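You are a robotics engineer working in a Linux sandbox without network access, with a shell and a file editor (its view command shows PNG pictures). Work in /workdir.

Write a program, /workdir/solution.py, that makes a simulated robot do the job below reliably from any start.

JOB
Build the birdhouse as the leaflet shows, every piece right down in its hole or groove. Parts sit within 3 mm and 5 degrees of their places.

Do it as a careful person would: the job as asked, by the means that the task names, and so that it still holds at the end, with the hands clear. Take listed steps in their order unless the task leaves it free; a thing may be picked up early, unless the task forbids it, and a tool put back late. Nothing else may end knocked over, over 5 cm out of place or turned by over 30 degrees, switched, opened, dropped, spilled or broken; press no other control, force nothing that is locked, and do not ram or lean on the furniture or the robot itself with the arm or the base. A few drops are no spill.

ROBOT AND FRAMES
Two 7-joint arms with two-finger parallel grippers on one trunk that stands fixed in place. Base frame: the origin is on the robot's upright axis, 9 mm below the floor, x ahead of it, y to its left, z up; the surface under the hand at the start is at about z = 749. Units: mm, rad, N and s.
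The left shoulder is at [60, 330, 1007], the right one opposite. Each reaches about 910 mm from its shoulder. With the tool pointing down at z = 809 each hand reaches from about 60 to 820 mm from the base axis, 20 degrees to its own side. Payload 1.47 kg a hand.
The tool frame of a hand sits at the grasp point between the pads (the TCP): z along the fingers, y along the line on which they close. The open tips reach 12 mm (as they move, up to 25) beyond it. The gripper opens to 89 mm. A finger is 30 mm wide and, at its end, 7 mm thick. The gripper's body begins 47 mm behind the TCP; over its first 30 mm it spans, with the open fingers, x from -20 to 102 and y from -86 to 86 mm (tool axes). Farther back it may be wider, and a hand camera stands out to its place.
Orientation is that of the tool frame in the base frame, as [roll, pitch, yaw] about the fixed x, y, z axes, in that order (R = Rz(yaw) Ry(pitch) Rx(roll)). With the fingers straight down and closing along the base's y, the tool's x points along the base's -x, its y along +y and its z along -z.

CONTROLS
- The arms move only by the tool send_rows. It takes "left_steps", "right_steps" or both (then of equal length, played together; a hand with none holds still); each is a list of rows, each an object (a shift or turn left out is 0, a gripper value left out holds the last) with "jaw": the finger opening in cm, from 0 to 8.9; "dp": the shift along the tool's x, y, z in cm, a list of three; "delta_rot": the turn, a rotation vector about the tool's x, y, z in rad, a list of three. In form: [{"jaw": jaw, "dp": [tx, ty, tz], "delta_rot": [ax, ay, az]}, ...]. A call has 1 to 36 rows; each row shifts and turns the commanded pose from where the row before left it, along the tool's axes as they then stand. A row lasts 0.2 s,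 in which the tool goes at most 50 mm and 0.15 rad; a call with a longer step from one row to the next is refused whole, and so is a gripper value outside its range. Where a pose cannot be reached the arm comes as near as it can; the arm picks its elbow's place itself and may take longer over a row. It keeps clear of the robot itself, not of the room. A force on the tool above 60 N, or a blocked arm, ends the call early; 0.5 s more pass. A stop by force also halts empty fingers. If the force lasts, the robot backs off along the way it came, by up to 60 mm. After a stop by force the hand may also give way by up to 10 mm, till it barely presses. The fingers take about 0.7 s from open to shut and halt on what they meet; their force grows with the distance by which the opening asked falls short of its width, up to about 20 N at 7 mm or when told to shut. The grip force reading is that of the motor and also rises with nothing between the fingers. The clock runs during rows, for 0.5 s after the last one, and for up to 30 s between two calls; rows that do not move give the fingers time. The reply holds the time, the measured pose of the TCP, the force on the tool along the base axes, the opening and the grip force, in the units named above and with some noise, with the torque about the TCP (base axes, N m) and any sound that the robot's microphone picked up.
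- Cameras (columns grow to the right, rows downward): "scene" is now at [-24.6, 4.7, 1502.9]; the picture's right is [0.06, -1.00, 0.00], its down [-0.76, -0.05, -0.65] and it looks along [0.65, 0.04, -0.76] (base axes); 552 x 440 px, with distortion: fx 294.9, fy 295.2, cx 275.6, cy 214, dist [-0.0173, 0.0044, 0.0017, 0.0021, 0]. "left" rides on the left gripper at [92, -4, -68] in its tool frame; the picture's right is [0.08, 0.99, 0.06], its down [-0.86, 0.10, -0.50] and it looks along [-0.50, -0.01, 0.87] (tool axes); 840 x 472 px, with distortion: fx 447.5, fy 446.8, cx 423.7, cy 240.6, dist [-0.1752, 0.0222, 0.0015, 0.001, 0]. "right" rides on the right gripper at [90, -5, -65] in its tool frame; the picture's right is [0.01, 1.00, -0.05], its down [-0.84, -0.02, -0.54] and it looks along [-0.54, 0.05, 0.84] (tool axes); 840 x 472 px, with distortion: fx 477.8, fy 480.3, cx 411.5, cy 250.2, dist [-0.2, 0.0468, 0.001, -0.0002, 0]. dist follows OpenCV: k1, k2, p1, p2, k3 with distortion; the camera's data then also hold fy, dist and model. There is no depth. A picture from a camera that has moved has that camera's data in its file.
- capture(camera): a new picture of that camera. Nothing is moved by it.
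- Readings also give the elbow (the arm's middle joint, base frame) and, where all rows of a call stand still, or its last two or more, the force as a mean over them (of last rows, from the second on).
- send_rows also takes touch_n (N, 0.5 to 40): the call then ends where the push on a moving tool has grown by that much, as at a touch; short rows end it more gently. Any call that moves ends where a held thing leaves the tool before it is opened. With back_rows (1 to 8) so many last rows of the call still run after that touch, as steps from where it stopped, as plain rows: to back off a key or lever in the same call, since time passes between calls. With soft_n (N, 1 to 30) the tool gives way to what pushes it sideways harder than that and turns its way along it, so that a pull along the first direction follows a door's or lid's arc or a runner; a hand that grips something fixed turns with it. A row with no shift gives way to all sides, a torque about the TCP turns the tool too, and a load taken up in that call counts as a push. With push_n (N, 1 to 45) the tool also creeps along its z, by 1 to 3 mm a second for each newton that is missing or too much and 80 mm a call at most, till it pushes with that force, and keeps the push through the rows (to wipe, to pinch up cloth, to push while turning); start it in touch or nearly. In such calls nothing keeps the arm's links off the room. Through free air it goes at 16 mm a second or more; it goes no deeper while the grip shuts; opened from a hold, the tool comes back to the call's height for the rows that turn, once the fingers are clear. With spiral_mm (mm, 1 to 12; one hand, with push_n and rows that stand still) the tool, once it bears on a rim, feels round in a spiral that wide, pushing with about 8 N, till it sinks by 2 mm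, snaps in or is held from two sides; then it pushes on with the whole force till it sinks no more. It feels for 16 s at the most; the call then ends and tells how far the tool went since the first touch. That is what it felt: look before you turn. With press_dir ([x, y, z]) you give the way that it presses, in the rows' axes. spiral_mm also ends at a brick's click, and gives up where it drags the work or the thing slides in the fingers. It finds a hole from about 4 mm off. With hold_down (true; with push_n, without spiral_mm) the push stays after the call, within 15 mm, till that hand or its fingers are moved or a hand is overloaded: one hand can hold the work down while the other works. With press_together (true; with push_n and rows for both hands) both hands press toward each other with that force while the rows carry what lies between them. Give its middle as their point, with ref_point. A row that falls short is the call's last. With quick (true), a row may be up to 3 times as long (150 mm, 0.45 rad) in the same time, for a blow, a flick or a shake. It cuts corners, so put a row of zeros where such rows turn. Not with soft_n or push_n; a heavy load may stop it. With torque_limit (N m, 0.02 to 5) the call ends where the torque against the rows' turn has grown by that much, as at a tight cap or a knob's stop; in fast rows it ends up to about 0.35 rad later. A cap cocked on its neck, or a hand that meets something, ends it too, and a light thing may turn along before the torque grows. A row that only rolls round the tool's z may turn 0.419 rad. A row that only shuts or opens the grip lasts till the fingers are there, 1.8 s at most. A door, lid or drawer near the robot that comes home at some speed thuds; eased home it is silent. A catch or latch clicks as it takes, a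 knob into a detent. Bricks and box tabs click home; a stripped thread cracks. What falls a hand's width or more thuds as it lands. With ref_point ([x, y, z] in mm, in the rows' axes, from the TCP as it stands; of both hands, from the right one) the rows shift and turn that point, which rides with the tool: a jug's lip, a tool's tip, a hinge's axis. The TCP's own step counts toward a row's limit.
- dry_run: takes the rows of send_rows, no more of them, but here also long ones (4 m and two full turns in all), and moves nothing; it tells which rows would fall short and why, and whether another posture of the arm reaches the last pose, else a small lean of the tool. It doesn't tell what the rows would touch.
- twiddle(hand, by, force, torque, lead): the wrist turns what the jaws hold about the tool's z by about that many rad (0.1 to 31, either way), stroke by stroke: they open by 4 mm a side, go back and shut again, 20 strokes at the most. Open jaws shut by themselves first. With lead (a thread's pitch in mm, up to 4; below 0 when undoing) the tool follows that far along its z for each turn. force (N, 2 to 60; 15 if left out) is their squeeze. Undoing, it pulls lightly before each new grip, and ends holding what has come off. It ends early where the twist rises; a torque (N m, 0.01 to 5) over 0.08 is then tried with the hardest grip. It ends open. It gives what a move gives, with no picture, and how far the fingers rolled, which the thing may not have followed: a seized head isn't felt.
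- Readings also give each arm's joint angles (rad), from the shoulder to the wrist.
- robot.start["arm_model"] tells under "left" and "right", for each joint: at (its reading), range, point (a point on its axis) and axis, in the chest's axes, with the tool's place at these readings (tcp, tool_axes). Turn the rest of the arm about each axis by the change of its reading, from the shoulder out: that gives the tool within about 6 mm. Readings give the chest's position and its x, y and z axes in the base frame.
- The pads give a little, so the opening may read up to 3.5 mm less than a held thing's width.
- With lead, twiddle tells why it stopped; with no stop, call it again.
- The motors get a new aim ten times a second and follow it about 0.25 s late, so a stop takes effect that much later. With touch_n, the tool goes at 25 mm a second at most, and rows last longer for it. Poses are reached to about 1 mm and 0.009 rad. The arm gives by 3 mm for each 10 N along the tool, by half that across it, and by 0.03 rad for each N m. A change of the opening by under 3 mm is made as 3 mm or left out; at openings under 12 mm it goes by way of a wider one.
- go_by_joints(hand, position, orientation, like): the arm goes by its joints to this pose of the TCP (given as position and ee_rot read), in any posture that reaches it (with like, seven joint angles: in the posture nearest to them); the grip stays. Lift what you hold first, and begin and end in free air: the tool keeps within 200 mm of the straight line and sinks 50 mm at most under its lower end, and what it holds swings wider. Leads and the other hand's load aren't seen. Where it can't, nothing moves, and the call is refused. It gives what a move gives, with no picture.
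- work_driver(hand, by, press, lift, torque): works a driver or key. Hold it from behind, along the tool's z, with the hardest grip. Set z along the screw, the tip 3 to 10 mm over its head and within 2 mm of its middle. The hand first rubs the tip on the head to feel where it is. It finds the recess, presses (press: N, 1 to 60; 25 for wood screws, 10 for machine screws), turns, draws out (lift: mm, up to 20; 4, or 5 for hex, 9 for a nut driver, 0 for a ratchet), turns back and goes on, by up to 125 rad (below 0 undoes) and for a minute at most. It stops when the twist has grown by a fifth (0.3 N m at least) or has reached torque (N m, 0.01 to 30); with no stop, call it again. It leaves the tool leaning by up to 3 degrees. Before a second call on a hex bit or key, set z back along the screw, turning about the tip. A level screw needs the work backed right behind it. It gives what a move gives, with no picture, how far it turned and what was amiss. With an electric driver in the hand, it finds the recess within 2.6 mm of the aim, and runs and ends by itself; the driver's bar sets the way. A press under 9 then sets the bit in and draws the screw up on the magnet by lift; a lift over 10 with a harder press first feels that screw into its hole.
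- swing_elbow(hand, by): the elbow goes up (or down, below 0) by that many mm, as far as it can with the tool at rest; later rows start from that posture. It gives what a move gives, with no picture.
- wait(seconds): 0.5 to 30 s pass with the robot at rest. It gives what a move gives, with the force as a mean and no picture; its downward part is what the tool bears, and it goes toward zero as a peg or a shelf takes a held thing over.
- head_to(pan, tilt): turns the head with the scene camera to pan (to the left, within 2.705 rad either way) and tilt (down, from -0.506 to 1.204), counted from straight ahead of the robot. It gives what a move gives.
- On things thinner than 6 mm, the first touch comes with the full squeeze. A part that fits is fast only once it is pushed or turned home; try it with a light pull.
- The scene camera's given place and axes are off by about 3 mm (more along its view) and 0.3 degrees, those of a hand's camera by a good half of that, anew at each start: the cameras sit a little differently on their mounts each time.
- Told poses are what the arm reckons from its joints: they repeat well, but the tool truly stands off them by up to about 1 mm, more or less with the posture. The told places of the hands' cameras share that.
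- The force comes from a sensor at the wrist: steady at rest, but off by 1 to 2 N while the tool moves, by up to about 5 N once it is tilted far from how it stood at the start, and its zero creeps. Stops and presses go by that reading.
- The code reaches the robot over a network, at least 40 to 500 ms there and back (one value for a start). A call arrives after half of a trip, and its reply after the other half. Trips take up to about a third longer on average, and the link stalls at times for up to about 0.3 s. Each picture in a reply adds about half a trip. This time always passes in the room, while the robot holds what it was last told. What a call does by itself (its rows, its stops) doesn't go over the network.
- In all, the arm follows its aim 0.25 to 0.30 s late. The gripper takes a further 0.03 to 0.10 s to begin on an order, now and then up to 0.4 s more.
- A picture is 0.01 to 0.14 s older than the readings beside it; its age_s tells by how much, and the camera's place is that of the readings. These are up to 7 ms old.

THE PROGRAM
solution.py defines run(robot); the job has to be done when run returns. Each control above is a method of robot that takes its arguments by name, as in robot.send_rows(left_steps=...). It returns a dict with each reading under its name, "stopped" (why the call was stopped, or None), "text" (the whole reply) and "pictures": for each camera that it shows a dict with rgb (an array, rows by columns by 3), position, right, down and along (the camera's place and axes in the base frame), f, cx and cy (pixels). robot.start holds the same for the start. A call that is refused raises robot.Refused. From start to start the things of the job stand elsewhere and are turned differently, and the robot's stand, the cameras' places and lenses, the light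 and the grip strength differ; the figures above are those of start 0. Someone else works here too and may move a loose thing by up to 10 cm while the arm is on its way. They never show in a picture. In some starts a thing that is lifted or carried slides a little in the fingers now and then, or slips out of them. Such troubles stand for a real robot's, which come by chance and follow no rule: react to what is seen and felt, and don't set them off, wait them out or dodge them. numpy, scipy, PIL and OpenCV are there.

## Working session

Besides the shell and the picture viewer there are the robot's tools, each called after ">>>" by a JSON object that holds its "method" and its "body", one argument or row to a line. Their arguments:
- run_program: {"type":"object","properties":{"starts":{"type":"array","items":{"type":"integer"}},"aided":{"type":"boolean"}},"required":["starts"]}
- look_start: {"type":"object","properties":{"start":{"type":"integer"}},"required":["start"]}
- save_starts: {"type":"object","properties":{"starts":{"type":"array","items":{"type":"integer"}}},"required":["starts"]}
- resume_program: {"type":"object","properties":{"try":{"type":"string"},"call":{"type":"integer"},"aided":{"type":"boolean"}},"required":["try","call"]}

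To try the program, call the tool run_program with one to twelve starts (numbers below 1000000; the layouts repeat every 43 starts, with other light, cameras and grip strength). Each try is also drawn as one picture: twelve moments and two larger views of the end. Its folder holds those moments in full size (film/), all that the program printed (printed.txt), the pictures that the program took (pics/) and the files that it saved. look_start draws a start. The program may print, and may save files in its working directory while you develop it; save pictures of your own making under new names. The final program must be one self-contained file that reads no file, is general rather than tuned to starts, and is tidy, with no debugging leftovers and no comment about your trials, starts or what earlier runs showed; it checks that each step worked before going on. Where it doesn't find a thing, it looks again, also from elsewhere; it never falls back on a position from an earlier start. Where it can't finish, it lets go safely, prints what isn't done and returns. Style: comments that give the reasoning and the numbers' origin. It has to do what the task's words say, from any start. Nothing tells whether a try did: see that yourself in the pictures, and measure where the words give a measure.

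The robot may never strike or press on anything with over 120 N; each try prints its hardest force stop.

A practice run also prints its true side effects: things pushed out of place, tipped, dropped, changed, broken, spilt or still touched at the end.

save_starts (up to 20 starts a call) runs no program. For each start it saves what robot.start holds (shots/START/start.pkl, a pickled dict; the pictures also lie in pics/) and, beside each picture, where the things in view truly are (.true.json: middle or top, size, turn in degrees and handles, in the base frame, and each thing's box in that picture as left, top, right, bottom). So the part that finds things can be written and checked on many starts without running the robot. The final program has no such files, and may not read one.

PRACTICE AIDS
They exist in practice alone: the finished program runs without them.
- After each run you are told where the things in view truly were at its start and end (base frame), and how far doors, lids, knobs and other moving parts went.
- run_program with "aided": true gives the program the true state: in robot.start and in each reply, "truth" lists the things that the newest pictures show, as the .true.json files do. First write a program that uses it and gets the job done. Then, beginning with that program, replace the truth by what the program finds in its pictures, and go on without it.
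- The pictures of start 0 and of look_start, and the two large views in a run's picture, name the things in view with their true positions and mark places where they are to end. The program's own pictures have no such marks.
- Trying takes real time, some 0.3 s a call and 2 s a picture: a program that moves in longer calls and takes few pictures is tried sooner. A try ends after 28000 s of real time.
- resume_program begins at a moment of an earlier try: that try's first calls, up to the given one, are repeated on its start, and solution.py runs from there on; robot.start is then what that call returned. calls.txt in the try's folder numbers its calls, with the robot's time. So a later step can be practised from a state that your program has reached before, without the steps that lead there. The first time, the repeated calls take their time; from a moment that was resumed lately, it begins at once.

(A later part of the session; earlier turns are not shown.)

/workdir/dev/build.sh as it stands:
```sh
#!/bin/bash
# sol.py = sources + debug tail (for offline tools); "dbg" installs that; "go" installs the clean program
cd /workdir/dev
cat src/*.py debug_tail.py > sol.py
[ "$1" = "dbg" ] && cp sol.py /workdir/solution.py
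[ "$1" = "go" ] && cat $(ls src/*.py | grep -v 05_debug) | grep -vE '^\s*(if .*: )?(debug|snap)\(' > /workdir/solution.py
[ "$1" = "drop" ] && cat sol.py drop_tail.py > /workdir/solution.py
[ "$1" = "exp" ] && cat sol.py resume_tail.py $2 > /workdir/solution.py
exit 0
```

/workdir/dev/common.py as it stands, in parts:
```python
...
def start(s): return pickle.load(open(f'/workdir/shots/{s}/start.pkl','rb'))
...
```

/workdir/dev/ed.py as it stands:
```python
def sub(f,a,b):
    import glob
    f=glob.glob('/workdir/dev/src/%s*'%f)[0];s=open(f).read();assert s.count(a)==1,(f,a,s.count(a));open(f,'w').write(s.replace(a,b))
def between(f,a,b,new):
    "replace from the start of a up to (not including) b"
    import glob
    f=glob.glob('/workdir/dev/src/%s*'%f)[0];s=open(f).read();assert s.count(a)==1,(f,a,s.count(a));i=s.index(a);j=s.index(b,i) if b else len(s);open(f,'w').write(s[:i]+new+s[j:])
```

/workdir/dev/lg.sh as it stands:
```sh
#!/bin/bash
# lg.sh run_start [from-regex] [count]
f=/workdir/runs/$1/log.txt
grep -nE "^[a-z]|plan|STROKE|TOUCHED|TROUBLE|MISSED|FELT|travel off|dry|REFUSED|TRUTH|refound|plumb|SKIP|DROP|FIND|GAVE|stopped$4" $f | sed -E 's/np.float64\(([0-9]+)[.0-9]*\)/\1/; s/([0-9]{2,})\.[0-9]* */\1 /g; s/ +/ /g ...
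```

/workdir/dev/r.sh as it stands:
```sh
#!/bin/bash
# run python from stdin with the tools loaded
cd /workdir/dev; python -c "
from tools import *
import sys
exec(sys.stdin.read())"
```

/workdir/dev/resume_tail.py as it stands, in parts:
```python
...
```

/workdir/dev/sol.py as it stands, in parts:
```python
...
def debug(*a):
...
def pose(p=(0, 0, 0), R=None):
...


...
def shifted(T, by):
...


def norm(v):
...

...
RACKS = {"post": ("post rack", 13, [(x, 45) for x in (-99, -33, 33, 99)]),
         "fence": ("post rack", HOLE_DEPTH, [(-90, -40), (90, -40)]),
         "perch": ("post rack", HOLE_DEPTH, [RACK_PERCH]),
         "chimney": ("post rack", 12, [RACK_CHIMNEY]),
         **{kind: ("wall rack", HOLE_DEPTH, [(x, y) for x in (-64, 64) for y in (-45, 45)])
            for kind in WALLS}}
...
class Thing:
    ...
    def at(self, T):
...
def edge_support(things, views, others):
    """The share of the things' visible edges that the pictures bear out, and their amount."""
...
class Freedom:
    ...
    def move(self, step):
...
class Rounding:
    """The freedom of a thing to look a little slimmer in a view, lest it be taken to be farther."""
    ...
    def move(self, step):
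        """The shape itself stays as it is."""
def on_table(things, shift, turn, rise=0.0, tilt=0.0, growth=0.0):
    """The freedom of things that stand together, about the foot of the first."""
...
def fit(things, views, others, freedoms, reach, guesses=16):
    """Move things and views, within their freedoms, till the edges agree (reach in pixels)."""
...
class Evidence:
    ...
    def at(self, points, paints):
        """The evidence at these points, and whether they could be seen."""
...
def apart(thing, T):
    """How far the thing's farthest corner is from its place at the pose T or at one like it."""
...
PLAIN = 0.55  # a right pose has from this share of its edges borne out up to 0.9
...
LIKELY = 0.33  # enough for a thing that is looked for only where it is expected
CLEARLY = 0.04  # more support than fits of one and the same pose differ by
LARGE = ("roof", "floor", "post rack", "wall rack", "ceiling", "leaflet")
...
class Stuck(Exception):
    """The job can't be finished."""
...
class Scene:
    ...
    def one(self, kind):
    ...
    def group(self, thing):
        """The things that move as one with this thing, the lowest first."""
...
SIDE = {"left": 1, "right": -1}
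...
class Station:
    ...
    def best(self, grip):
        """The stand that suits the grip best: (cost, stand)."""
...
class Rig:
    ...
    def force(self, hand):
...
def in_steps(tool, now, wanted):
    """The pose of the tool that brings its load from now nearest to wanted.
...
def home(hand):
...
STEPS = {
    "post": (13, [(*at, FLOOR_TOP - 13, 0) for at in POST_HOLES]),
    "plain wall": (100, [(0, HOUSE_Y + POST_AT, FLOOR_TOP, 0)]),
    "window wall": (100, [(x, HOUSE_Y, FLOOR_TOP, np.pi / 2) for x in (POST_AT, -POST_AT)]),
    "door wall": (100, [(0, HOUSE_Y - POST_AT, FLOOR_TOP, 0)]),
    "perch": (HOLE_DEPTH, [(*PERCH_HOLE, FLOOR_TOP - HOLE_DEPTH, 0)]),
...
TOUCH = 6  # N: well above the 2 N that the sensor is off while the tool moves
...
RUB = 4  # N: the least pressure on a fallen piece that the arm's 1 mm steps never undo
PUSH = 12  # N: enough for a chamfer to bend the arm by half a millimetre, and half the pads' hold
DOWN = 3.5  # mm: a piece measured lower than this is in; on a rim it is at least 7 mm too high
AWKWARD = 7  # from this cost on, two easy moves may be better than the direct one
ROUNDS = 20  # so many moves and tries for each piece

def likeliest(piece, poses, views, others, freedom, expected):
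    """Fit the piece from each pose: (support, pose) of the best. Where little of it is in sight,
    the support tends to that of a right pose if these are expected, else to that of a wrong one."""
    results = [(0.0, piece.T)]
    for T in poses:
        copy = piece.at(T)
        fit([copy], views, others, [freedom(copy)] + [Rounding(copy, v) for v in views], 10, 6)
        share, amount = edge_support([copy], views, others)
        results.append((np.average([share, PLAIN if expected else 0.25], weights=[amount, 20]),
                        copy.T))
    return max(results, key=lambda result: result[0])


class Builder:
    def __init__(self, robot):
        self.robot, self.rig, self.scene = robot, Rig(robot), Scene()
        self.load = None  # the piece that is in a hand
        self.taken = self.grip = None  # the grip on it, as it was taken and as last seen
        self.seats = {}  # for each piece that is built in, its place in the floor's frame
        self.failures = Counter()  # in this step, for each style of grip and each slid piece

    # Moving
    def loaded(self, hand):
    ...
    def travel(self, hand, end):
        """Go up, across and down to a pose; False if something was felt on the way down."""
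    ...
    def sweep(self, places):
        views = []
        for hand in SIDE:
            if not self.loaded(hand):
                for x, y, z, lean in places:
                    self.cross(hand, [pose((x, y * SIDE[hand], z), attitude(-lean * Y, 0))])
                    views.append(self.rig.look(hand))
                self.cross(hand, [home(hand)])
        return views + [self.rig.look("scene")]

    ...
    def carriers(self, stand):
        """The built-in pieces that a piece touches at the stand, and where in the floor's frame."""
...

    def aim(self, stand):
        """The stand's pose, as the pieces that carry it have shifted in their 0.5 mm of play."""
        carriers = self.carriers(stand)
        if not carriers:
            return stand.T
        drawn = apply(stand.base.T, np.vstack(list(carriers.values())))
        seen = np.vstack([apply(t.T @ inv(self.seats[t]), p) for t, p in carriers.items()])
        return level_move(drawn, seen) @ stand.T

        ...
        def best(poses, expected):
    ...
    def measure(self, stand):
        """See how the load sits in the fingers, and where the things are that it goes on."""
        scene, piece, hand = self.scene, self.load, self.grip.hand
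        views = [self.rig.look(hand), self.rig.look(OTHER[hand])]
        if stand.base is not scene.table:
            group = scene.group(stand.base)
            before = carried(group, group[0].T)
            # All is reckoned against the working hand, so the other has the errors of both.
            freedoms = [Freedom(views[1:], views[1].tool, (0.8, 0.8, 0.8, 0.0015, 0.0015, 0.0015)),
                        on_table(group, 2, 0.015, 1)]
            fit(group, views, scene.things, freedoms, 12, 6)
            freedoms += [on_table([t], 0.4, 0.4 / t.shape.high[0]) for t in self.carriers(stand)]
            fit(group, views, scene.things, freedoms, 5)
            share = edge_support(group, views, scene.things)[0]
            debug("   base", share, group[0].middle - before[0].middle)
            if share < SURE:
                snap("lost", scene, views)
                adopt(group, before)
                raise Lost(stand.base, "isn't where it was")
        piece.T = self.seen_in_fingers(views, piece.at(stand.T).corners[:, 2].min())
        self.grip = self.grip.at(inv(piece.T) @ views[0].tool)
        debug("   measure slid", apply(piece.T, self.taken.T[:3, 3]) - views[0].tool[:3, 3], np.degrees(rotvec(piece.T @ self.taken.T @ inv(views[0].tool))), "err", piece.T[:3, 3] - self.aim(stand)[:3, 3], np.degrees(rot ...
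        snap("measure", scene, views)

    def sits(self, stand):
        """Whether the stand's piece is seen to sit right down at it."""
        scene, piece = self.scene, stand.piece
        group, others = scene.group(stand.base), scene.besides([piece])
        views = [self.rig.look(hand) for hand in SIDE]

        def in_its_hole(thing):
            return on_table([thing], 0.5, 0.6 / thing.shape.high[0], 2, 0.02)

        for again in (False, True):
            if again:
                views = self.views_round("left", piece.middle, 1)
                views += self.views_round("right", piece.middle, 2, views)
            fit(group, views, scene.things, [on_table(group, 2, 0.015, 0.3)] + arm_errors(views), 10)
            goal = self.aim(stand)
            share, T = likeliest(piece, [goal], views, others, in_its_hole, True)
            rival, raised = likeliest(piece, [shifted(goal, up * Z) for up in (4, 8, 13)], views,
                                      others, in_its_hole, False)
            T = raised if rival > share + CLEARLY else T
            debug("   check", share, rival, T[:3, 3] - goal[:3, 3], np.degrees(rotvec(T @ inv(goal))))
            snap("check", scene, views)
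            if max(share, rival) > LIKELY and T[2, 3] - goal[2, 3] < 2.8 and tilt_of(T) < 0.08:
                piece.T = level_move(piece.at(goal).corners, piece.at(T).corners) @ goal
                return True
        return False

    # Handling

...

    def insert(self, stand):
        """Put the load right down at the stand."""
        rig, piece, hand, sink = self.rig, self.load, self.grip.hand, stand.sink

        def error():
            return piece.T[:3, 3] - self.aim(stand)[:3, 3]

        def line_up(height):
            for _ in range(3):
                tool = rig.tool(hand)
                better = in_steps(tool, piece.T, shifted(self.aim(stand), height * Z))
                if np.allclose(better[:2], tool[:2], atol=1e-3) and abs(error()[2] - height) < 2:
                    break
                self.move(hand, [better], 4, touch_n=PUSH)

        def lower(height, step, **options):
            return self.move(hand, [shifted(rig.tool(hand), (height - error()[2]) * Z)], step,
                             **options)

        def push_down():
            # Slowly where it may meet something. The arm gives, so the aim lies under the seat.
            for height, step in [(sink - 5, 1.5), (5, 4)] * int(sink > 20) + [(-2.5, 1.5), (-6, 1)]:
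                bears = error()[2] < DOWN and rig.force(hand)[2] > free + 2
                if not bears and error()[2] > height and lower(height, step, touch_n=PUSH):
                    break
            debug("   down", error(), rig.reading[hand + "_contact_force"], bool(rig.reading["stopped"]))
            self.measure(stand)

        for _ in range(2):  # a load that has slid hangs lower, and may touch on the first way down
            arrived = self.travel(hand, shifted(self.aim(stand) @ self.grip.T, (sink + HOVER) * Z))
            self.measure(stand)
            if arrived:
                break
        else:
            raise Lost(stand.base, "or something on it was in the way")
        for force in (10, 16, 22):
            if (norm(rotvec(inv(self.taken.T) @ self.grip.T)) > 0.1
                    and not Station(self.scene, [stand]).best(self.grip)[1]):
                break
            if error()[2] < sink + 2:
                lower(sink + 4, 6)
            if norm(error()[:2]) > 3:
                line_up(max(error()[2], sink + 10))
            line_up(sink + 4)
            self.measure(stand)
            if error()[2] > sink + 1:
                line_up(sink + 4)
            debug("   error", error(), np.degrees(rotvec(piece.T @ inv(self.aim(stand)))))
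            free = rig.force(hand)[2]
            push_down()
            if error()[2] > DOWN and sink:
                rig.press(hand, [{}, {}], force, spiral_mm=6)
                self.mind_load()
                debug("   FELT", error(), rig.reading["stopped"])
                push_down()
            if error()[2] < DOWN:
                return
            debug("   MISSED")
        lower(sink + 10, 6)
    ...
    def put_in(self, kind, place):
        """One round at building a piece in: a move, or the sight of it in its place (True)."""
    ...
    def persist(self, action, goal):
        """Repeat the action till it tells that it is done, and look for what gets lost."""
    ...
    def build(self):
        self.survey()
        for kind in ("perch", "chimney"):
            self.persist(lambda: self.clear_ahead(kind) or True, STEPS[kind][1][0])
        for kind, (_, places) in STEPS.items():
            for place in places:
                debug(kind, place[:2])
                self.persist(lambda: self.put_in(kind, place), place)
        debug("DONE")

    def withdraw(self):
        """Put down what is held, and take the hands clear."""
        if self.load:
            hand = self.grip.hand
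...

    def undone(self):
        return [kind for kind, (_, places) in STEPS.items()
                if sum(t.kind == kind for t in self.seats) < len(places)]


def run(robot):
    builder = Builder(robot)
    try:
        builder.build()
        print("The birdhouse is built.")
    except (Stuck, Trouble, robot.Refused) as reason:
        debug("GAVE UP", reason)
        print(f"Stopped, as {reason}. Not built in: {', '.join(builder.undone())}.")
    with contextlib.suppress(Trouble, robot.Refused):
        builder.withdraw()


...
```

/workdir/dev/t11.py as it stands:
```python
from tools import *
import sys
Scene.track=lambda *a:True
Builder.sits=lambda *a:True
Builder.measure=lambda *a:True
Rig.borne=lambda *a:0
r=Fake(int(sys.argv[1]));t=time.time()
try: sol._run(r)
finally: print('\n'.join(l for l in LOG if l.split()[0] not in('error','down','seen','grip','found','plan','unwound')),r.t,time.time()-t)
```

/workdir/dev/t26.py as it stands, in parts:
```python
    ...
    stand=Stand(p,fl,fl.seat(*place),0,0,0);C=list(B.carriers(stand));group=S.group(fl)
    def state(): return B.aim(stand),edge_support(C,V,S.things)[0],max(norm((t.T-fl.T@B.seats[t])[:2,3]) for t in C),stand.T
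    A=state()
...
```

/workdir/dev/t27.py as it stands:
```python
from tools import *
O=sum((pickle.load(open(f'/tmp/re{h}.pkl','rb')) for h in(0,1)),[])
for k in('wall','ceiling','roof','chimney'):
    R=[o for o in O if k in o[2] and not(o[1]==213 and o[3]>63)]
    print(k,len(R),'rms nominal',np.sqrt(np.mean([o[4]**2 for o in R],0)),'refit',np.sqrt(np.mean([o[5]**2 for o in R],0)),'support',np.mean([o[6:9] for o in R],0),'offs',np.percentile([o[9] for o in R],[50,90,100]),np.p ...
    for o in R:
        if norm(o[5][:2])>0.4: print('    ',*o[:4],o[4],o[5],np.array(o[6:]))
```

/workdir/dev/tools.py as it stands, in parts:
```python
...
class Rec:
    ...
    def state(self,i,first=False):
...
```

```bash
cd /workdir/dev; sed -i 's/^    def state()/    if not C: continue\n    def state()/' t26.py; python t26.py 0; python t27.py
```

```text
wall 108 rms nominal [0.46 0.29 0.45 0.31] refit [0.3  0.19 0.44 0.2 ] support [0.75 0.71 0.75] offs [0.63 0.96 3.58] [0.51 0.81 1.1 ]
     037 129 window wall 57 [0.9  0.22 0.17 0.01] [ 0.55  0.06  0.23 -0.06] [0.68 0.64 0.67 0.32 0.6 ]
     037 131 window wall 51 [ 0.73  0.49 -0.71  0.3 ] [ 0.53  0.06 -0.94  0.02] [0.79 0.67 0.79 0.6  0.84]
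     037 136 window wall 51 [ 0.85 -0.1   0.76  0.55] [ 0.49 -0.05  0.67  0.14] [0.78 0.69 0.77 1.   0.99]
     037 136 window wall 57 [ 1.07  0.14  0.06 -0.08] [ 0.78  0.    0.05 -0.01] [0.68 0.62 0.66 0.96 0.62]
     037 136 door wall 63 [-0.39  0.28  0.29  0.36] [-0.46  0.17  0.84  0.1 ] [0.71 0.7  0.73 0.84 0.58]
     039 152 door wall 63 [-0.96  0.24  0.73  0.7 ] [-0.37  0.18  0.75  0.23] [0.75 0.66 0.74 1.31 0.95]
     039 154 plain wall 45 [-1.14 -0.03 -0.04 -0.1 ] [-0.5   0.01 -0.2  -0.01] [0.81 0.74 0.8  0.77 0.88]
     039 154 door wall 75 [ 0.78 -0.38  0.4  -0.47] [ 0.76 -0.52  0.39 -0.62] [0.82 0.79 0.82 0.7  0.44]
     039 156 plain wall 45 [ 0.51 -0.59  0.31  0.65] [ 0.45 -0.46  0.26  0.63] [0.73 0.71 0.7  1.11 0.22]
     042 160 plain wall 45 [ 0.41 -0.1  -0.15  0.13] [ 0.54 -0.03 -0.52 -0.01] [0.81 0.78 0.81 0.74 0.67]
     042 160 window wall 51 [ 0.74 -0.1  -1.01  0.05] [ 0.62 -0.02 -1.   -0.01] [0.75 0.73 0.75 1.2  0.65]
     042 167 window wall 51 [ 0.22 -0.15  0.15 -0.26] [ 0.48  0.01  0.14 -0.  ] [0.78 0.7  0.74 0.69 0.63]
     044 210 window wall 51 [ 0.34 -0.03  0.32  0.4 ] [ 0.49 -0.03  0.12  0.07] [0.76 0.63 0.71 0.65 0.75]
     039 151 window wall 51 [ 0.88 -0.36  0.5  -0.42] [ 0.52 -0.    0.55 -0.02] [0.7  0.6  0.72 0.52 0.62]
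     039 151 door wall 63 [-1.14  0.06  1.13  0.54] [-0.67  0.01  1.14  0.05] [0.81 0.7  0.78 1.32 1.05]
     042 166 window wall 51 [-0.47  0.3  -0.39  0.19] [-0.5   0.35 -0.47  0.37] [0.77 0.75 0.77 0.9  0.27]
     044 207 window wall 51 [ 0.87 -0.48  0.66  0.36] [ 0.48 -0.16  0.71  0.2 ] [0.8  0.77 0.79 0.87 0.95]
     044 207 window wall 57 [ 1.08  0.26  0.47 -0.04] [ 0.74 -0.    0.46  0.02] [0.76 0.69 0.75 0.63 0.51]
     044 213 door wall 63 [-0.79  1.79 -1.36  1.84] [-0.54  1.65 -1.39  1.62] [0.6  0.69 0.73 3.58 0.51]
ceiling 18 rms nominal [0.21 0.25 0.31 0.23] refit [0.2  0.26 0.27 0.18] support [0.82 0.78 0.82] offs [0.77 1.06 1.44] [0.44 0.63 0.67]
     037 131 ceiling 87 [0.08 0.06 0.32 0.48] [ 0.4  -0.08  0.61  0.3 ] [0.76 0.75 0.77 0.9  0.66]
     037 133 ceiling 92 [ 0.09 -0.29  0.11 -0.09] [ 0.13 -0.52 -0.1   0.05] [0.87 0.82 0.86 1.03 0.67]
     037 130 ceiling 87 [ 0.03 -0.33  0.27  0.18] [ 0.06 -0.4   0.31  0.18] [0.85 0.82 0.86 0.63 0.29]
     039 151 ceiling 113 [-0.42  0.32  0.12  0.22] [-0.49  0.17  0.04  0.18] [0.89 0.83 0.87 1.13 0.5 ]
     044 211 ceiling 87 [ 0.01 -0.36  0.8  -0.39] [ 0.1  -0.54  0.59 -0.42] [0.84 0.79 0.84 0.71 0.2 ]
roof 15 rms nominal [1.37 0.66 0.86 0.19] refit [0.84 0.45 0.49 0.11] support [0.67 0.61 0.66] offs [1.41 1.79 1.9 ] [0.73 1.02 1.47]
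     037 129 roof 93 [ 2.09 -0.31  1.12  0.25] [1.51 0.04 0.72 0.23] [0.69 0.61 0.69 1.65 0.96]
     037 131 roof 93 [-1.01 -1.4   1.5  -0.15] [-0.45 -1.09  0.62  0.02] [0.51 0.48 0.5  1.41 0.74]
     037 133 roof 106 [0.07 0.64 0.33 0.19] [-0.07  0.56  0.31  0.07] [0.76 0.73 0.76 0.12 0.19]
     037 136 roof 93 [ 1.91 -0.34  1.34  0.21] [ 1.34 -0.04  0.92  0.09] [0.73 0.63 0.69 1.9  0.98]
     044 208 roof 93 [ 1.11 -0.94  0.47 -0.11] [ 0.41 -0.55  0.15  0.08] [0.69 0.62 0.69 1.47 0.87]
     044 210 roof 93 [1.11 0.51 0.52 0.1 ] [0.94 0.33 0.44 0.07] [0.78 0.72 0.75 0.79 0.31]
     044 212 roof 116 [-1.46 -0.5   0.85  0.09] [-1.18 -0.37  0.6   0.05] [0.62 0.61 0.62 0.8  0.53]
     044 214 roof 123 [-1.3   0.16  0.37  0.03] [-0.61  0.09  0.25  0.09] [0.63 0.55 0.63 1.38 0.73]
     037 130 roof 102 [-1.06 -0.19  0.83  0.23] [-0.63 -0.05  0.51  0.13] [0.67 0.64 0.67 1.28 0.63]
     037 134 roof 93 [-0.92 -0.2   0.31 -0.12] [-0.4  -0.1   0.1   0.02] [0.65 0.6  0.63 0.91 0.59]
     039 151 roof 128 [ 2.06 -0.15  1.18 -0.25] [ 0.63  0.2   0.48 -0.04] [0.67 0.51 0.67 1.89 1.47]
     044 207 roof 93 [ 1.24 -0.23  0.84  0.22] [0.79 0.05 0.4  0.07] [0.71 0.66 0.7  1.54 1.04]
     044 209 roof 104 [-1.43 -1.55  1.    0.24] [-0.91 -0.91  0.61  0.17] [0.62 0.56 0.6  1.47 0.74]
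     044 211 roof 93 [ 1.77  0.25  0.73 -0.29] [ 1.03  0.27  0.35 -0.23] [0.63 0.57 0.58 1.62 0.73]
chimney 15 rms nominal [0.1  0.11 0.14 0.06] refit [0.01 0.07 0.04 0.02] support [0.64 0.62 0.64] offs [1.61 2.28 2.6 ] [1.15 1.83 2.37]
```

```bash
cd /workdir/dev; cat > t28.py <<'EOF'
from tools import *
import sys,glob
half=int(sys.argv[1]);out=[]
for f in sorted(glob.glob('/workdir/runs/037_start*/rec.pkl')+glob.glob('/workdir/runs/044_start*/rec.pkl')+glob.glob('/workdir/runs/039_start*/rec.pkl'))[half::2]:
    run,s=f.split('/')[3].split('_start');r=Rec(int(s),run)
    for l in r.log:
        if l.startswith('   check') and '#' in l:
            sn=int(l.split('#')[1]);S,V=r.state(sn)
            for t in S.group(S.one('floor'))[1:]: out.append((int(s),sn,t.kind,*edge_support([t],V,S.things)))
pickle.dump(out,open(f'/tmp/in{half}.pkl','wb'))
EOF
python t28.py 0 & python t28.py 1; wait; ./r.sh <<'EOF'
O=sum((pickle.load(open(f'/tmp/in{h}.pkl','rb')) for h in(0,1)),[])
sc=lambda o:np.average([o[3],PLAIN],weights=[o[4],20])
G=[o for o in O if not(o[0]==213 and o[1]>63)];B=[o for o in O if o[0]==213 and o[1]>63]
print(len(G),np.percentile([sc(o) for o in G],[0,0.5,1,5,50]))
for L in(G,B): print([(o[0],o[1],o[2],round(float(sc(o)),2),int(o[4])) for o in sorted(L,key=sc)[:14]])
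EOF
```

```text
1625 [0.13 0.36 0.4  0.49 0.67]
[(154, 136, 'fence', 0.13, 71), (154, 136, 'fence', 0.2, 36), (213, 59, 'window wall', 0.24, 259), (154, 136, 'perch', 0.3, 38), (213, 59, 'post', 0.31, 149), (131, 71, 'plain wall', 0.33, 22), (134, 109, 'fence', 0.34, 57), (208, 89, 'fence', 0.34, 62), (156, 59, 'post', 0.36, 193), (209, 53, 'post', 0.36, 50), (131, 59, 'plain wall', 0.37, 75), (212, 106, 'post', 0.37, 29), (212, 112, 'fence', 0.38, 74), (131, 83, 'post', 0.39, 104)]
[(213, 90, 'post', 0.09, 236), (213, 90, 'window wall', 0.1, 231), (213, 179, 'post', 0.1, 218), (213, 179, 'window wall', 0.11, 201), (213, 185, 'post', 0.12, 242), (213, 179, 'post', 0.13, 437), (213, 209, 'post', 0.14, 330), (213, 90, 'post', 0.15, 309), (213, 179, 'door wall', 0.17, 200), (213, 209, 'window wall', 0.23, 145), (213, 227, 'post', 0.24, 33), (213, 209, 'post', 0.25, 84), (213, 185, 'door wall', 0.25, 148), (213, 185, 'window wall', 0.26, 31)]
```

```bash
cd /workdir/dev; python - <<'EOF'
from ed import *
sub('50','''CLEARLY = 0.04''','''GONE = 0.22  # where a thing is no longer, its unfitted edges get about 0.1
CLEARLY = 0.04''')
sub('80','''PUSH = 12 ''','''CORNER = 4.5  # N: a wall swings in the pads from about 7 N on one corner
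PUSH = 12 ''')
sub('80','''AWKWARD = 7 ''','''ASTRAY = 1.7  # mm: more than a post's play in its hole, with what a right fit may add
AWKWARD = 7 ''')
between('80','def likeliest(','class Builder','''def borne_out(piece, views, others, expected):
    """The support of a piece's edges. Where little of it is in sight, this tends to that of a right
    pose if the piece is expected there, else to that of a wrong one."""
    share, amount = edge_support([piece], views, others)
    return np.average([share, PLAIN if expected else 0.25], weights=[amount, 20])


def likeliest(piece, poses, views, others, freedom, expected):
    """Fit the piece from each pose: (support, pose) of the best."""
    results = [(0.0, piece.T)]
    for T in poses:
        copy = piece.at(T)
        fit([copy], views, others, [freedom(copy)] + [Rounding(copy, v) for v in views], 10, 6)
        results.append((borne_out(copy, views, others, expected), copy.T))
    return max(results, key=lambda result: result[0])


''')
sub('80','''    def aim(self, stand):''','''    def reseat(self, beyond):
        """Reckon pieces that seem so far off their holes to be in them, lest wrong fits add up."""
        for piece, seat in self.seats.items():
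            T = self.scene.base[piece].T @ seat
            if piece.kind in RACKS and apart(piece, T) > beyond:
                piece.T = T

    def aim(self, stand):''')
sub('80','''            freedoms += [on_table([t], 0.4, 0.4 / t.shape.high[0]) for t in self.carriers(stand)]
            fit(group, views, scene.things, freedoms, 5)
''','''            if piece.T[2, 3] - stand.T[2, 3] > stand.sink:  # lower down, it hides its carriers
                freedoms += [on_table([t], 0.4, 0.4 / t.shape.high[0])
                             for t in self.carriers(stand)]
            fit(group, views, scene.things, freedoms, 5)
            self.reseat(ASTRAY)
''')
sub('80','''        """Whether the stand's piece is seen to sit right down at it."""
''','''        """Whether the stand's piece is seen to sit right down at it. Earlier pieces that are missed
        in the same views no longer count as built in."""
''')
sub('80','''piece.at(T).corners) @ goal
                return True
''','''piece.at(T).corners) @ goal
                self.seats = {t: seat for t, seat in self.seats.items()
                              if borne_out(t, views, scene.things, True) > GONE}
                return True
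''')
between('80','    def insert(self, stand):','        for _ in range(2):  # a load that','''    def insert(self, stand):
        """Put the load right down at the stand.

        A piece that lands on the rim is felt in. A wall would swing in the pads meanwhile and lever
        the posts out, so it is lifted and tried again, a little to each side."""
        rig, piece, hand, sink = self.rig, self.load, self.grip.hand, stand.sink
        grooved = sink > 50
        # Slowly where it may meet something. The arm gives, so the aim lies under the seat.
        strokes = [(-2.5, 1.5, PUSH), (-6, 1, PUSH)]
        tries = [(0 * X, force) for force in (10, 16, 22)]
        if grooved:
            strokes = [(sink - 5, 0.8, CORNER), (5, 4, PUSH)] + strokes
            tries = [(aside, 0) for aside in (0 * X, 0 * X, Y, -Y, X, -X)]

        def error():
            return piece.T[:3, 3] - self.aim(stand)[:3, 3]

        def line_up(height):
            for _ in range(3):
                tool = rig.tool(hand)
                better = in_steps(tool, piece.T, shifted(self.aim(stand) @ pose(aside), height * Z))
                if np.allclose(better[:2], tool[:2], atol=1e-3) and abs(error()[2] - height) < 2:
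                    break
                self.move(hand, [better], 4, touch_n=PUSH)

        def lower(height, step, **options):
            return self.move(hand, [shifted(rig.tool(hand), (height - error()[2]) * Z)], step,
                             **options)

        def push_down():
            for height, step, touch in strokes:
                at_an_end = error()[2] < DOWN or grooved and error()[2] > sink - 10
                if at_an_end and rig.force(hand)[2] > free + 2:
                    break
                if error()[2] > height and lower(height, step, touch_n=touch):
                    break
            debug("   down", error(), rig.reading[hand + "_contact_force"], bool(rig.reading["stopped"]))
            self.measure(stand)

''')
sub('80','        for force in (10, 16, 22):\n            if (norm','        for aside, force in tries:\n            if (norm')
sub('80','if error()[2] > DOWN and sink:','if error()[2] > DOWN and sink and force:')
between('80','        for kind, (_, places) in STEPS.items():\n            for place in places:','    def withdraw','''        for _ in range(2 * len(self.undone())):
            kind, place = self.undone()[0]
            debug(kind, place[:2])
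            self.persist(lambda: self.put_in(kind, place), place)
            if not self.undone():
                debug("DONE")
                return
        raise Stuck("pieces keep coming out")

''')
between('80','    def undone(self):','def run(robot)','''    def undone(self):
        """The leaflet's places that are empty, in its order: (kind, place)."""
        def filled(kind, place):
            return any(t.kind == kind and norm(seat[:3, 3] / t.scale - place[:3]) < 10
                       for t, seat in self.seats.items())

        return [(kind, place) for kind, (_, places) in STEPS.items() for place in places
                if not filled(kind, place)]


''')
sub('80','''        print(f"Stopped, as {reason}. Not built in: {', '.join(builder.undone())}.")
''','''        missing = ", ".join(kind for kind, _ in builder.undone())
        print(f"Stopped, as {reason}. Not built in: {missing}.")
''')
EOF
cat > bias_tail.py <<'EOF'
# practice only: aim wrongly, to exercise the handling of a miss
_BI = {}
_aim = Builder.aim
def _a(self, stand):
    T = _aim(self, stand); p = stand.piece
    if self.load is not p or stand.base.kind != "floor": return T
    if p not in _BI:
        rng = _BI.setdefault("rng", np.random.default_rng(int(self.robot.start["pictures"]["left"]["f"] * 10)))
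        a = rng.uniform(0, 2 * np.pi); _BI[p] = rng.uniform(1.3, 2.3) * np.array([np.cos(a), np.sin(a), 0])
        debug("   BIAS", _BI[p])
    return T @ pose(_BI[p] * (not sum(self.failures.values())))
Builder.aim = _a
EOF
sed -i 's|^\[ "$1" = "exp" \]|[ "$1" = "bias" ] \&\& cat sol.py bias_tail.py > /workdir/solution.py\n&|' build.sh; ./build.sh bias; python t11.py 0 2>&1 | tail -3
```

```text
roof (0, 26)
chimney (0, 26)
DONE 644.4000000000053 71.25091600418091
```

>>> {"method": "run_program", "body": {
  "starts": [181,182,184,188]
}}

```text
start 181: the program ran to its end; ended at 919 s after 519 calls; force stops 0; side effects: none; picture: runs/045_start181/film.png
truly, at the start (base frame, mm): birdhouse floor middle [612.0, -59.0, 756.0], turned -86.0 degrees; grooved corner post middle [774.0, -278.0, 819.0], turned 69.0 degrees; grooved corner post middle [750.0, -342.0, 819.0], turned 69.0 degrees; grooved corner post middle [726.0, -406.0, 819.0], turned 69.0 degrees; grooved corner post middle [702.0, -471.0, 819.0], turned 69.0 degrees; pink door wall middle [744.0, 298.0, 806.0], turned 83.0 degrees; cream window wall middle [651.0, 309.0, 806.0], turned 83.0 degrees; green plain wall middle [635.0, 177.0, 806.0], turned 83.0 degrees; cream window wall middle [727.0, 166.0, 806.0], turned 83.0 degrees; picket fence middle [688.0, -256.0, 782.0], turned 69.0 degrees; picket fence middle [622.0, -431.0, 782.0], turned 69.0 degrees; yellow perch middle [440.0, -50.0, 773.0], turned -41.0 degrees; pine ceiling board middle [509.0, -330.0, 761.0], turned -104.0 degrees; blue roof middle [498.0, 289.0, 790.0], turned -1.0 degrees; red chimney middle [646.0, -368.0, 780.0], turned 69.0 degrees; post block middle [694.0, -358.0, 757.0],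 turned -111.0 degrees
truly, at the end (base frame, mm): birdhouse floor middle [615.0, -59.0, 756.0], turned -86.0 degrees; grooved corner post middle [580.0, -5.0, 816.0], turned 94.0 degrees; grooved corner post middle [589.0, -119.0, 816.0], turned 4.0 degrees; grooved corner post middle [695.0, 3.0, 816.0], turned 4.0 degrees; pink door wall middle [585.0, -62.0, 818.0], turned -86.0 degrees; cream window wall middle [637.0, -1.0, 818.0], turned -176.0 degrees; picket fence middle [529.0, -117.0, 780.0], turned 94.0 degrees; picket fence middle [522.0, -14.0, 780.0], turned 94.0 degrees; yellow perch middle [551.0, -64.0, 782.0], turned -103.0 degrees; pine ceiling board middle [642.0, -59.0, 888.0], turned -86.0 degrees; blue roof middle [641.0, -59.0, 926.0], turned 94.0 degrees; red chimney middle [641.0, -59.0, 983.0], turned 94.0 degrees
The birdhouse is built.
cpu 126 pics 157 calls 519

start 182: the program ran to its end; ended at 1123 s after 566 calls; force stops 0; side effects: none; picture: runs/045_start182/film.png
truly, at the start (base frame, mm): birdhouse floor middle [548.0, 10.0, 757.0], turned -78.0 degrees; grooved corner post middle [611.0, 201.0, 822.0], turned -88.0 degrees; grooved corner post middle [608.0, 271.0, 822.0], turned -88.0 degrees; grooved corner post middle [605.0, 341.0, 822.0], turned -88.0 degrees; grooved corner post middle [602.0, 411.0, 822.0], turned -88.0 degrees; pink door wall middle [725.0, -289.0, 809.0], turned -83.0 degrees; cream window wall middle [741.0, -424.0, 809.0], turned -83.0 degrees; green plain wall middle [630.0, -300.0, 809.0], turned -83.0 degrees; cream window wall middle [646.0, -435.0, 809.0], turned -83.0 degrees; picket fence middle [701.0, 214.0, 785.0], turned -88.0 degrees; picket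 fence middle [693.0, 405.0, 785.0], turned -88.0 degrees; yellow perch middle [496.0, -154.0, 776.0], turned 170.0 degrees; pine ceiling board middle [452.0, -299.0, 763.0], turned 134.0 degrees; blue roof middle [455.0, 228.0, 793.0], turned 102.0 degrees; red chimney middle [604.0, -136.0, 770.0], turned -44.0 degrees
truly, at the end (base frame, mm): birdhouse floor middle [549.0, 12.0, 757.0], turned -78.0 degrees; grooved corner post middle [646.0, -27.0, 820.0], turned 12.0 degrees; grooved corner post middle [621.0, 88.0, 820.0], turned 12.0 degrees; grooved corner post middle [506.0, 63.0, 820.0], turned -75.0 degrees; grooved corner post middle [531.0, -51.0, 820.0], turned 100.0 degrees; pink door wall middle [520.0, 6.0, 821.0], turned 102.0 degrees; cream window wall middle [564.0, 76.0, 821.0], turned 12.0 degrees; picket fence middle [447.0, 44.0, 782.0], turned 102.0 degrees; picket fence middle [470.0, -60.0, 782.0], turned 102.0 degrees; yellow perch middle [485.0, -1.0, 784.0], turned 108.0 degrees; pine ceiling board middle [577.0, 17.0, 893.0], turned 102.0 degrees; blue roof middle [577.0, 16.0, 932.0], turned 102.0 degrees; red chimney middle [577.0, 16.0, 990.0], turned -77.0 degrees
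The birdhouse is built.
cpu 138 pics 167 calls 566

start 184: the program ran to its end; ended at 979 s after 550 calls; force stops 0; side effects: none; picture: runs/045_start184/film.png
truly, at the start (base frame, mm): birdhouse floor middle [445.0, 98.0, 754.0], turned 117.0 degrees; grooved corner post middle [633.0, 458.0, 813.0], turned 81.0 degrees; grooved corner post middle [622.0, 394.0, 813.0], turned 81.0 degrees; grooved corner post middle [612.0, 329.0, 813.0], turned 81.0 degrees; grooved corner post middle [601.0, 265.0, 813.0], turned 81.0 degrees; pink door wall middle [441.0, -296.0, 801.0], turned 76.0 degrees; cream window wall middle [471.0, -173.0, 801.0], turned 76.0 degrees; green plain wall middle [527.0, -317.0, 801.0], turned 76.0 degrees; cream window wall middle [558.0, -194.0, 801.0], turned 76.0 degrees; picket fence middle [548.0, 463.0, 779.0], turned 81.0 degrees; picket fence middle [520.0, 287.0, 779.0], turned 81.0 degrees; yellow perch middle [633.0, 41.0, 770.0], turned -38.0 degrees; pine ceiling board middle [351.0, -163.0, 759.0], turned -86.0 degrees; blue roof middle [347.0, 434.0, 786.0], turned -132.0 degrees; red chimney middle [651.0, -253.0, 765.0], turned 50.0 degrees; post block middle [573.0, 368.0, 755.0], turned -99.0 degrees
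truly, at the end (base frame, mm): birdhouse floor middle [445.0, 98.0, 754.0], turned 117.0 degrees; grooved corner post middle [348.0, 111.0, 811.0], turned -64.0 degrees; grooved corner post middle [397.0, 13.0, 811.0], turned -63.0 degrees; grooved corner post middle [446.0, 160.0, 811.0], turned -63.0 degrees; grooved corner post middle [494.0, 62.0, 811.0], turned -62.0 degrees; pink door wall middle [470.0, 111.0, 813.0], turned 116.0 degrees; cream window wall middle [397.0, 135.0, 813.0], turned 27.0 degrees; green plain wall middle [373.0, 62.0, 813.0], turned 116.0 degrees; picket fence middle [544.0, 92.0, 777.0], turned 116.0 degrees; picket fence middle [500.0, 180.0, 777.0], turned 116.0 degrees; yellow perch middle [500.0, 125.0, 778.0], turned 79.0 degrees; pine ceiling board middle [421.0, 87.0, 880.0], turned -63.0 degrees; blue roof middle [422.0, 87.0, 916.0], turned -63.0 degrees; red chimney middle [422.0, 86.0, 970.0], turned -153.0 degrees; wall block middle [499.0, -245.0, 755.0], turned -104.0 degrees; post block middle [572.0, 369.0, 755.0], turned -100.0 degrees
The birdhouse is built.
cpu 134 pics 163 calls 550

start 188: the program ran to its end; ended at 1322 s after 676 calls; force stops 0; side effects: none; picture: runs/045_start188/film.png
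truly, at the start (base frame, mm): birdhouse floor middle [457.0, 135.0, 742.0], turned -94.0 degrees; grooved corner post middle [561.0, -24.0, 806.0], turned 95.0 degrees; grooved corner post middle [567.0, -93.0, 806.0], turned 95.0 degrees; grooved corner post middle [573.0, -163.0, 806.0], turned 95.0 degrees; grooved corner post middle [580.0, -232.0, 806.0], turned 95.0 degrees; pink door wall middle [481.0, 465.0, 793.0], turned -97.0 degrees; cream window wall middle [575.0, 454.0, 793.0], turned -97.0 degrees; green plain wall middle [465.0, 331.0, 793.0], turned 83.0 degrees; cream window wall middle [559.0, 320.0, 793.0], turned 83.0 degrees; picket fence middle [472.0, -41.0, 769.0], turned 95.0 degrees; picket fence middle [489.0, -231.0, 769.0], turned 95.0 degrees; yellow perch middle [505.0, -309.0, 760.0], turned -115.0 degrees; pine ceiling board middle [348.0, -107.0, 748.0], turned -83.0 degrees; blue roof middle [326.0, 427.0, 777.0], turned 25.0 degrees; red chimney middle [641.0, -75.0, 754.0], turned -76.0 degrees; post block middle [523.0, -132.0, 743.0], turned -85.0 degrees
truly, at the end (base frame, mm): birdhouse floor middle [457.0, 135.0, 742.0], turned -94.0 degrees; grooved corner post middle [422.0, 79.0, 804.0], turned 85.0 degrees; grooved corner post middle [430.0, 195.0, 804.0], turned 176.0 degrees; pink door wall middle [427.0, 136.0, 806.0], turned 86.0 degrees; picket fence middle [369.0, 194.0, 767.0], turned -94.0 degrees; picket fence middle [362.0, 89.0, 767.0], turned -94.0 degrees; yellow perch middle [392.0, 140.0, 768.0], turned -28.0 degrees; pine ceiling board middle [484.0, 132.0, 877.0], turned -4.0 degrees; blue roof middle [483.0, 133.0, 915.0], turned 86.0 degrees; red chimney middle [483.0, 133.0, 973.0],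 turned -94.0 degrees; wall block middle [520.0, 393.0, 743.0], turned -97.0 degrees
the chimney slipped out of the fingers; trying again
The birdhouse is built.
cpu 203 pics 195 calls 676
```

```bash
cd /workdir/dev; for s in 181 182 184 188; do echo "== $s"; awk '/^[a-z].*\(/{printf "\n%s:",$1} /BIAS/{gsub(/ +/," ");printf "%s",$0} /FELT/{printf " felt"} /MISSED/{printf " MISS"} /TROUBLE/{printf " T"} /STROKE/{printf " stroke"} / plan /{printf " p"} /   check/{printf " c"}' /workdir/runs/045_start$s/log.txt | sed 's/ BIAS//; s/ 0\. *\]/]/' | tr '\n' ';'; echo; done; python t25.py 045; ./lg.sh 045_start188 '^[0-9]+:chimney' 30
```

```text
== 181
;post: p c;post: p c;post: p c;post: p [-1.35 0.71] c;plain: p [0.61 1.51] c;window: p c;window: p [-1.59 0.24] c;door: p [ 1.37 -1.] c;perch: p [1.7 0.9] c;fence: p [-2.11 -0.24] c;fence: p [1.64 1.2] c;ceiling: p [1.5 1.] c;roof: p [ 2.1 -0.45] c;chimney: p [0.99 1.77] felt c
== 182
;post: p [-0.16 2.2] c;post: p [1.89 0.01] felt c;post: p c;post: p [-1.84 0.89] c;plain: p [ 1.28 -1.31] MISS MISS c;window: p [0.13 1.55] c;window: p [ 1.05 -1.21] c;door: p [1.44 0.53] c;perch: p [-1.45 -0.3] felt c;fence: p c;fence: p [0.26 1.54] c;ceiling: p [ 1.47 -0.61] c;roof: p [0.38 1.32] c;chimney: p [1.07 1.09] c
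== 184
;post: p c;post: p c;post: p c;post: p [1.28 1.09] c;plain: p [-1.17 -0.83] c;window: p [-0.09 1.35] c;window: p [-0.52 -2.1] MISS MISS c;door: p [-0.59 -1.39] c;perch: p [ 1.27 -1.1] c;fence: p [-1.45 -0.72] c;fence: p [-1.47 -0.29] c;ceiling: p [-1.31 -0.32] c;roof: p [1.36 0.7] c;chimney: p [-1.21 -1.79] c
== 188
;post: p [-1.72 -1.41] c;post: p [-2.06 0.29] felt c;post: p [ 0.55 -1.8] c;post: p [-1.66 -1.27] c;plain: p [-0.67 -1.81] MISS MISS MISS MISS c;window: p c;window: p [-1.34 -0.26] c;door: p [2. 0.57] c;perch: p [ 0.56 -1.21] c;fence: p c;fence: p [-1.11 1.09] c;ceiling: p [ 1.53 -0.41] c;roof: p [0.92 1.11] c;chimney: p [ 1.91 -0.73] T p p felt c
post 16 stops 2 first stroke Fz pct [4.9  6.6  7.35 8.18 8.4 ]
plain wall 10 stops 6 first stroke Fz pct [0.55 0.8  0.83 0.96 1.1 ]
    second [0.15 0.38 0.44 0.47 0.5 ]
       045 182 46 [(0.8, 0.2, 1.0)]
       045 182 48 [(1.1, 0.3, 1.0)]
       045 188 55 [(0.1, 0.2, 1.0)]
       045 188 57 [(0.8, 0.1, 1.0)]
       045 188 59 [(0.8, 0.1, 1.0)]
       045 188 61 [(0.5, 0.3, 1.0)]
window wall 10 stops 2 first stroke Fz pct [0.05 0.4  0.82 0.91 1.  ]
    second [0.05 0.2  0.23 0.26 0.3 ]
       045 184 57 [(1.0, 0.3, 1.0)]
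       045 184 59 [(0.8, 0.1, 1.0)]
door wall 4 stops 0 first stroke Fz pct [-0.05  0.16  0.28  0.34  0.4 ]
    second [0.05 0.22 0.31 0.35 0.4 ]
perch 4 stops 1 first stroke Fz pct [3.8 4.7 5.3 5.6 5.9]
fence 8 stops 0 first stroke Fz pct [5.6  6.4  6.73 7.11 7.5 ]
ceiling 4 stops 0 first stroke Fz pct [4.3  4.58 4.79 4.89 5.  ]
roof 4 stops 0 first stroke Fz pct [6.55 6.72 6.81 6.86 6.9 ]
317:chimney (0, 26)
318: plan 0.712 ('left', 27, 0.15) to floor [483 132 948 ] play 14 t 1046 
323: stopped stopped in row 5 (left hand): the held thing left the tool; the commanded pose is now the measured one
324: TROUBLE the chimney slipped out of the fingers
325: FIND chimney [640 -74 955 ]
331: refound chimney 0.525 [645 -29 743 ] 1.495 free 0.524 [645 -29 743 ] 1.495 #121
332: plan 9.794 ('left', 27, 1.9) to table [317 -34 742 ] play 14 t 1145 
344: plan 4.005 ('right', 27, 1.05) to floor [484 132 949 ] play 14 t 1229 
359: FELT [-4.88 2.27 -0.55] stopped in row 3 (right hand): it sank and bears again, or is held from two sides; the commanded pose is now the measuredTraceback (most recent call last):
  File "/workdir/dev/t25.py", line 25, in <module>
    g=np.array([x[4][1][0] for x in R if len(x[4])>1]);print('    second',np.percentile(g,[50,80,90,95,100]))
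                                                                          ~~~~~~~~~~~~~^^^^^^^^^^^^^^^^^^^^^
    return _quantile_unchecked(
        a, q, axis, out, overwrite_input, method, keepdims, weights)
    return _ureduce(a,
                    func=_quantile_ureduce_func,
    ...<5 lines>...
                    overwrite_input=overwrite_input,
                    method=method)
    r = func(a, **kwargs)
    result = _quantile(arr,
                       quantiles=q,
    ...<2 lines>...
                       out=out,
                       weights=wgt)
    slices_having_nans = np.isnan(arr[-1, ...])
                                  ~~~^^^^^^^^^
IndexError: index -1 is out of bounds for axis 0 with size 0
```

```bash
cd /workdir/dev; python - <<'EOF'
from ed import *
sub('80','''                for hand in SIDE:
                    self.travel(hand, home(hand))
                for hand in SIDE:
                    if closely''','''                for hand in SIDE:  # a load is kept well over the table
                    self.travel(hand, shifted(home(hand), 120 * self.loaded(hand) * X))
                for hand in SIDE:
                    if closely''')
EOF
./build.sh dbg; cp -r src src_046
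cat > sm.sh <<'EOF'
#!/bin/bash
# one line per start of a run
for d in /workdir/runs/$1_start*; do echo -n "${d##*start} "; awk '/^[a-z].*\(/{printf ";%s",substr($1,1,2)} /FELT/{printf " felt"} /MISSED/{printf " MISS"} /SLID/{printf " s"} /TOUCHED/{printf " TOUCH"} /no vantage/{printf " nv"} /TROUBLE/{printf " T"} /STROKE/{printf " stroke"} / plan /{printf " %.0f",$2} /   check/{printf "c"}' $d/log.txt; echo; done
EOF
chmod +x sm.sh; ./sm.sh 044
```

```text
207 ;po 0c;po 1c;po 0c;po 0c;pl 2 sc;wi 1 sc;wi 1c;do 1c;pe 1c;fe 2c;fe 4c;ce 0c;ro 0c;ch 1c
208 ;po 0c;po 1c;po 0c;po 0c;pl 0c;wi 0c;wi 0c;do 1c;pe 1c;fe 3c;fe 3c;ce 0c;ro 0c;ch 1c
209 ;po 0c;po 0c;po 0c;po 0c;pl 1c;wi 5c;wi 1c;do 1c;pe 1 T 1c;fe 2c;fe 2c;ce 1c;ro 0c;ch 0c
210 ;po 0c;po 0c;po 0c;po 0c;pl 1c;wi 0c;wi 2c;do 1 sc;pe 1c;fe 2c;fe 4c;ce 0c;ro 1c;ch 1c
211 ;po 0c;po 0c;po 0c;po 0c;pl 0c;wi 0c;wi 0c;do 1 sc;pe 1c;fe 2c;fe 2c;ce 0c;ro 0c;ch 1c
212 ;po 1 T 6c;po 1c;po 1c;po 0 T 0c;pl 1c;wi 0c;wi 0c;do 3c;pe 1c;fe 2c;fe 2 sc;ce 0c;ro 0c;ch 0c
213 ;po 0c;po 1c;po 1c;po 0c;pl 0c;wi 0c;wi 1c;do 1 T 0 T 0 s feltc;pe 2 T 1 T 1 T 1 T 1 T T;dr 5c;fe 3c;fe 2 T 2c;ce 0c;ro 0c;ch 1c
214 ;po 1c;po 1c;po 1c;po 1 sc;pl 0c;wi 0 sc;wi 0c;do 1 T stroke stroke 1c;pe 1c;fe 2c;fe 3c;ce 0c;ro 0c;ch 1c
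```

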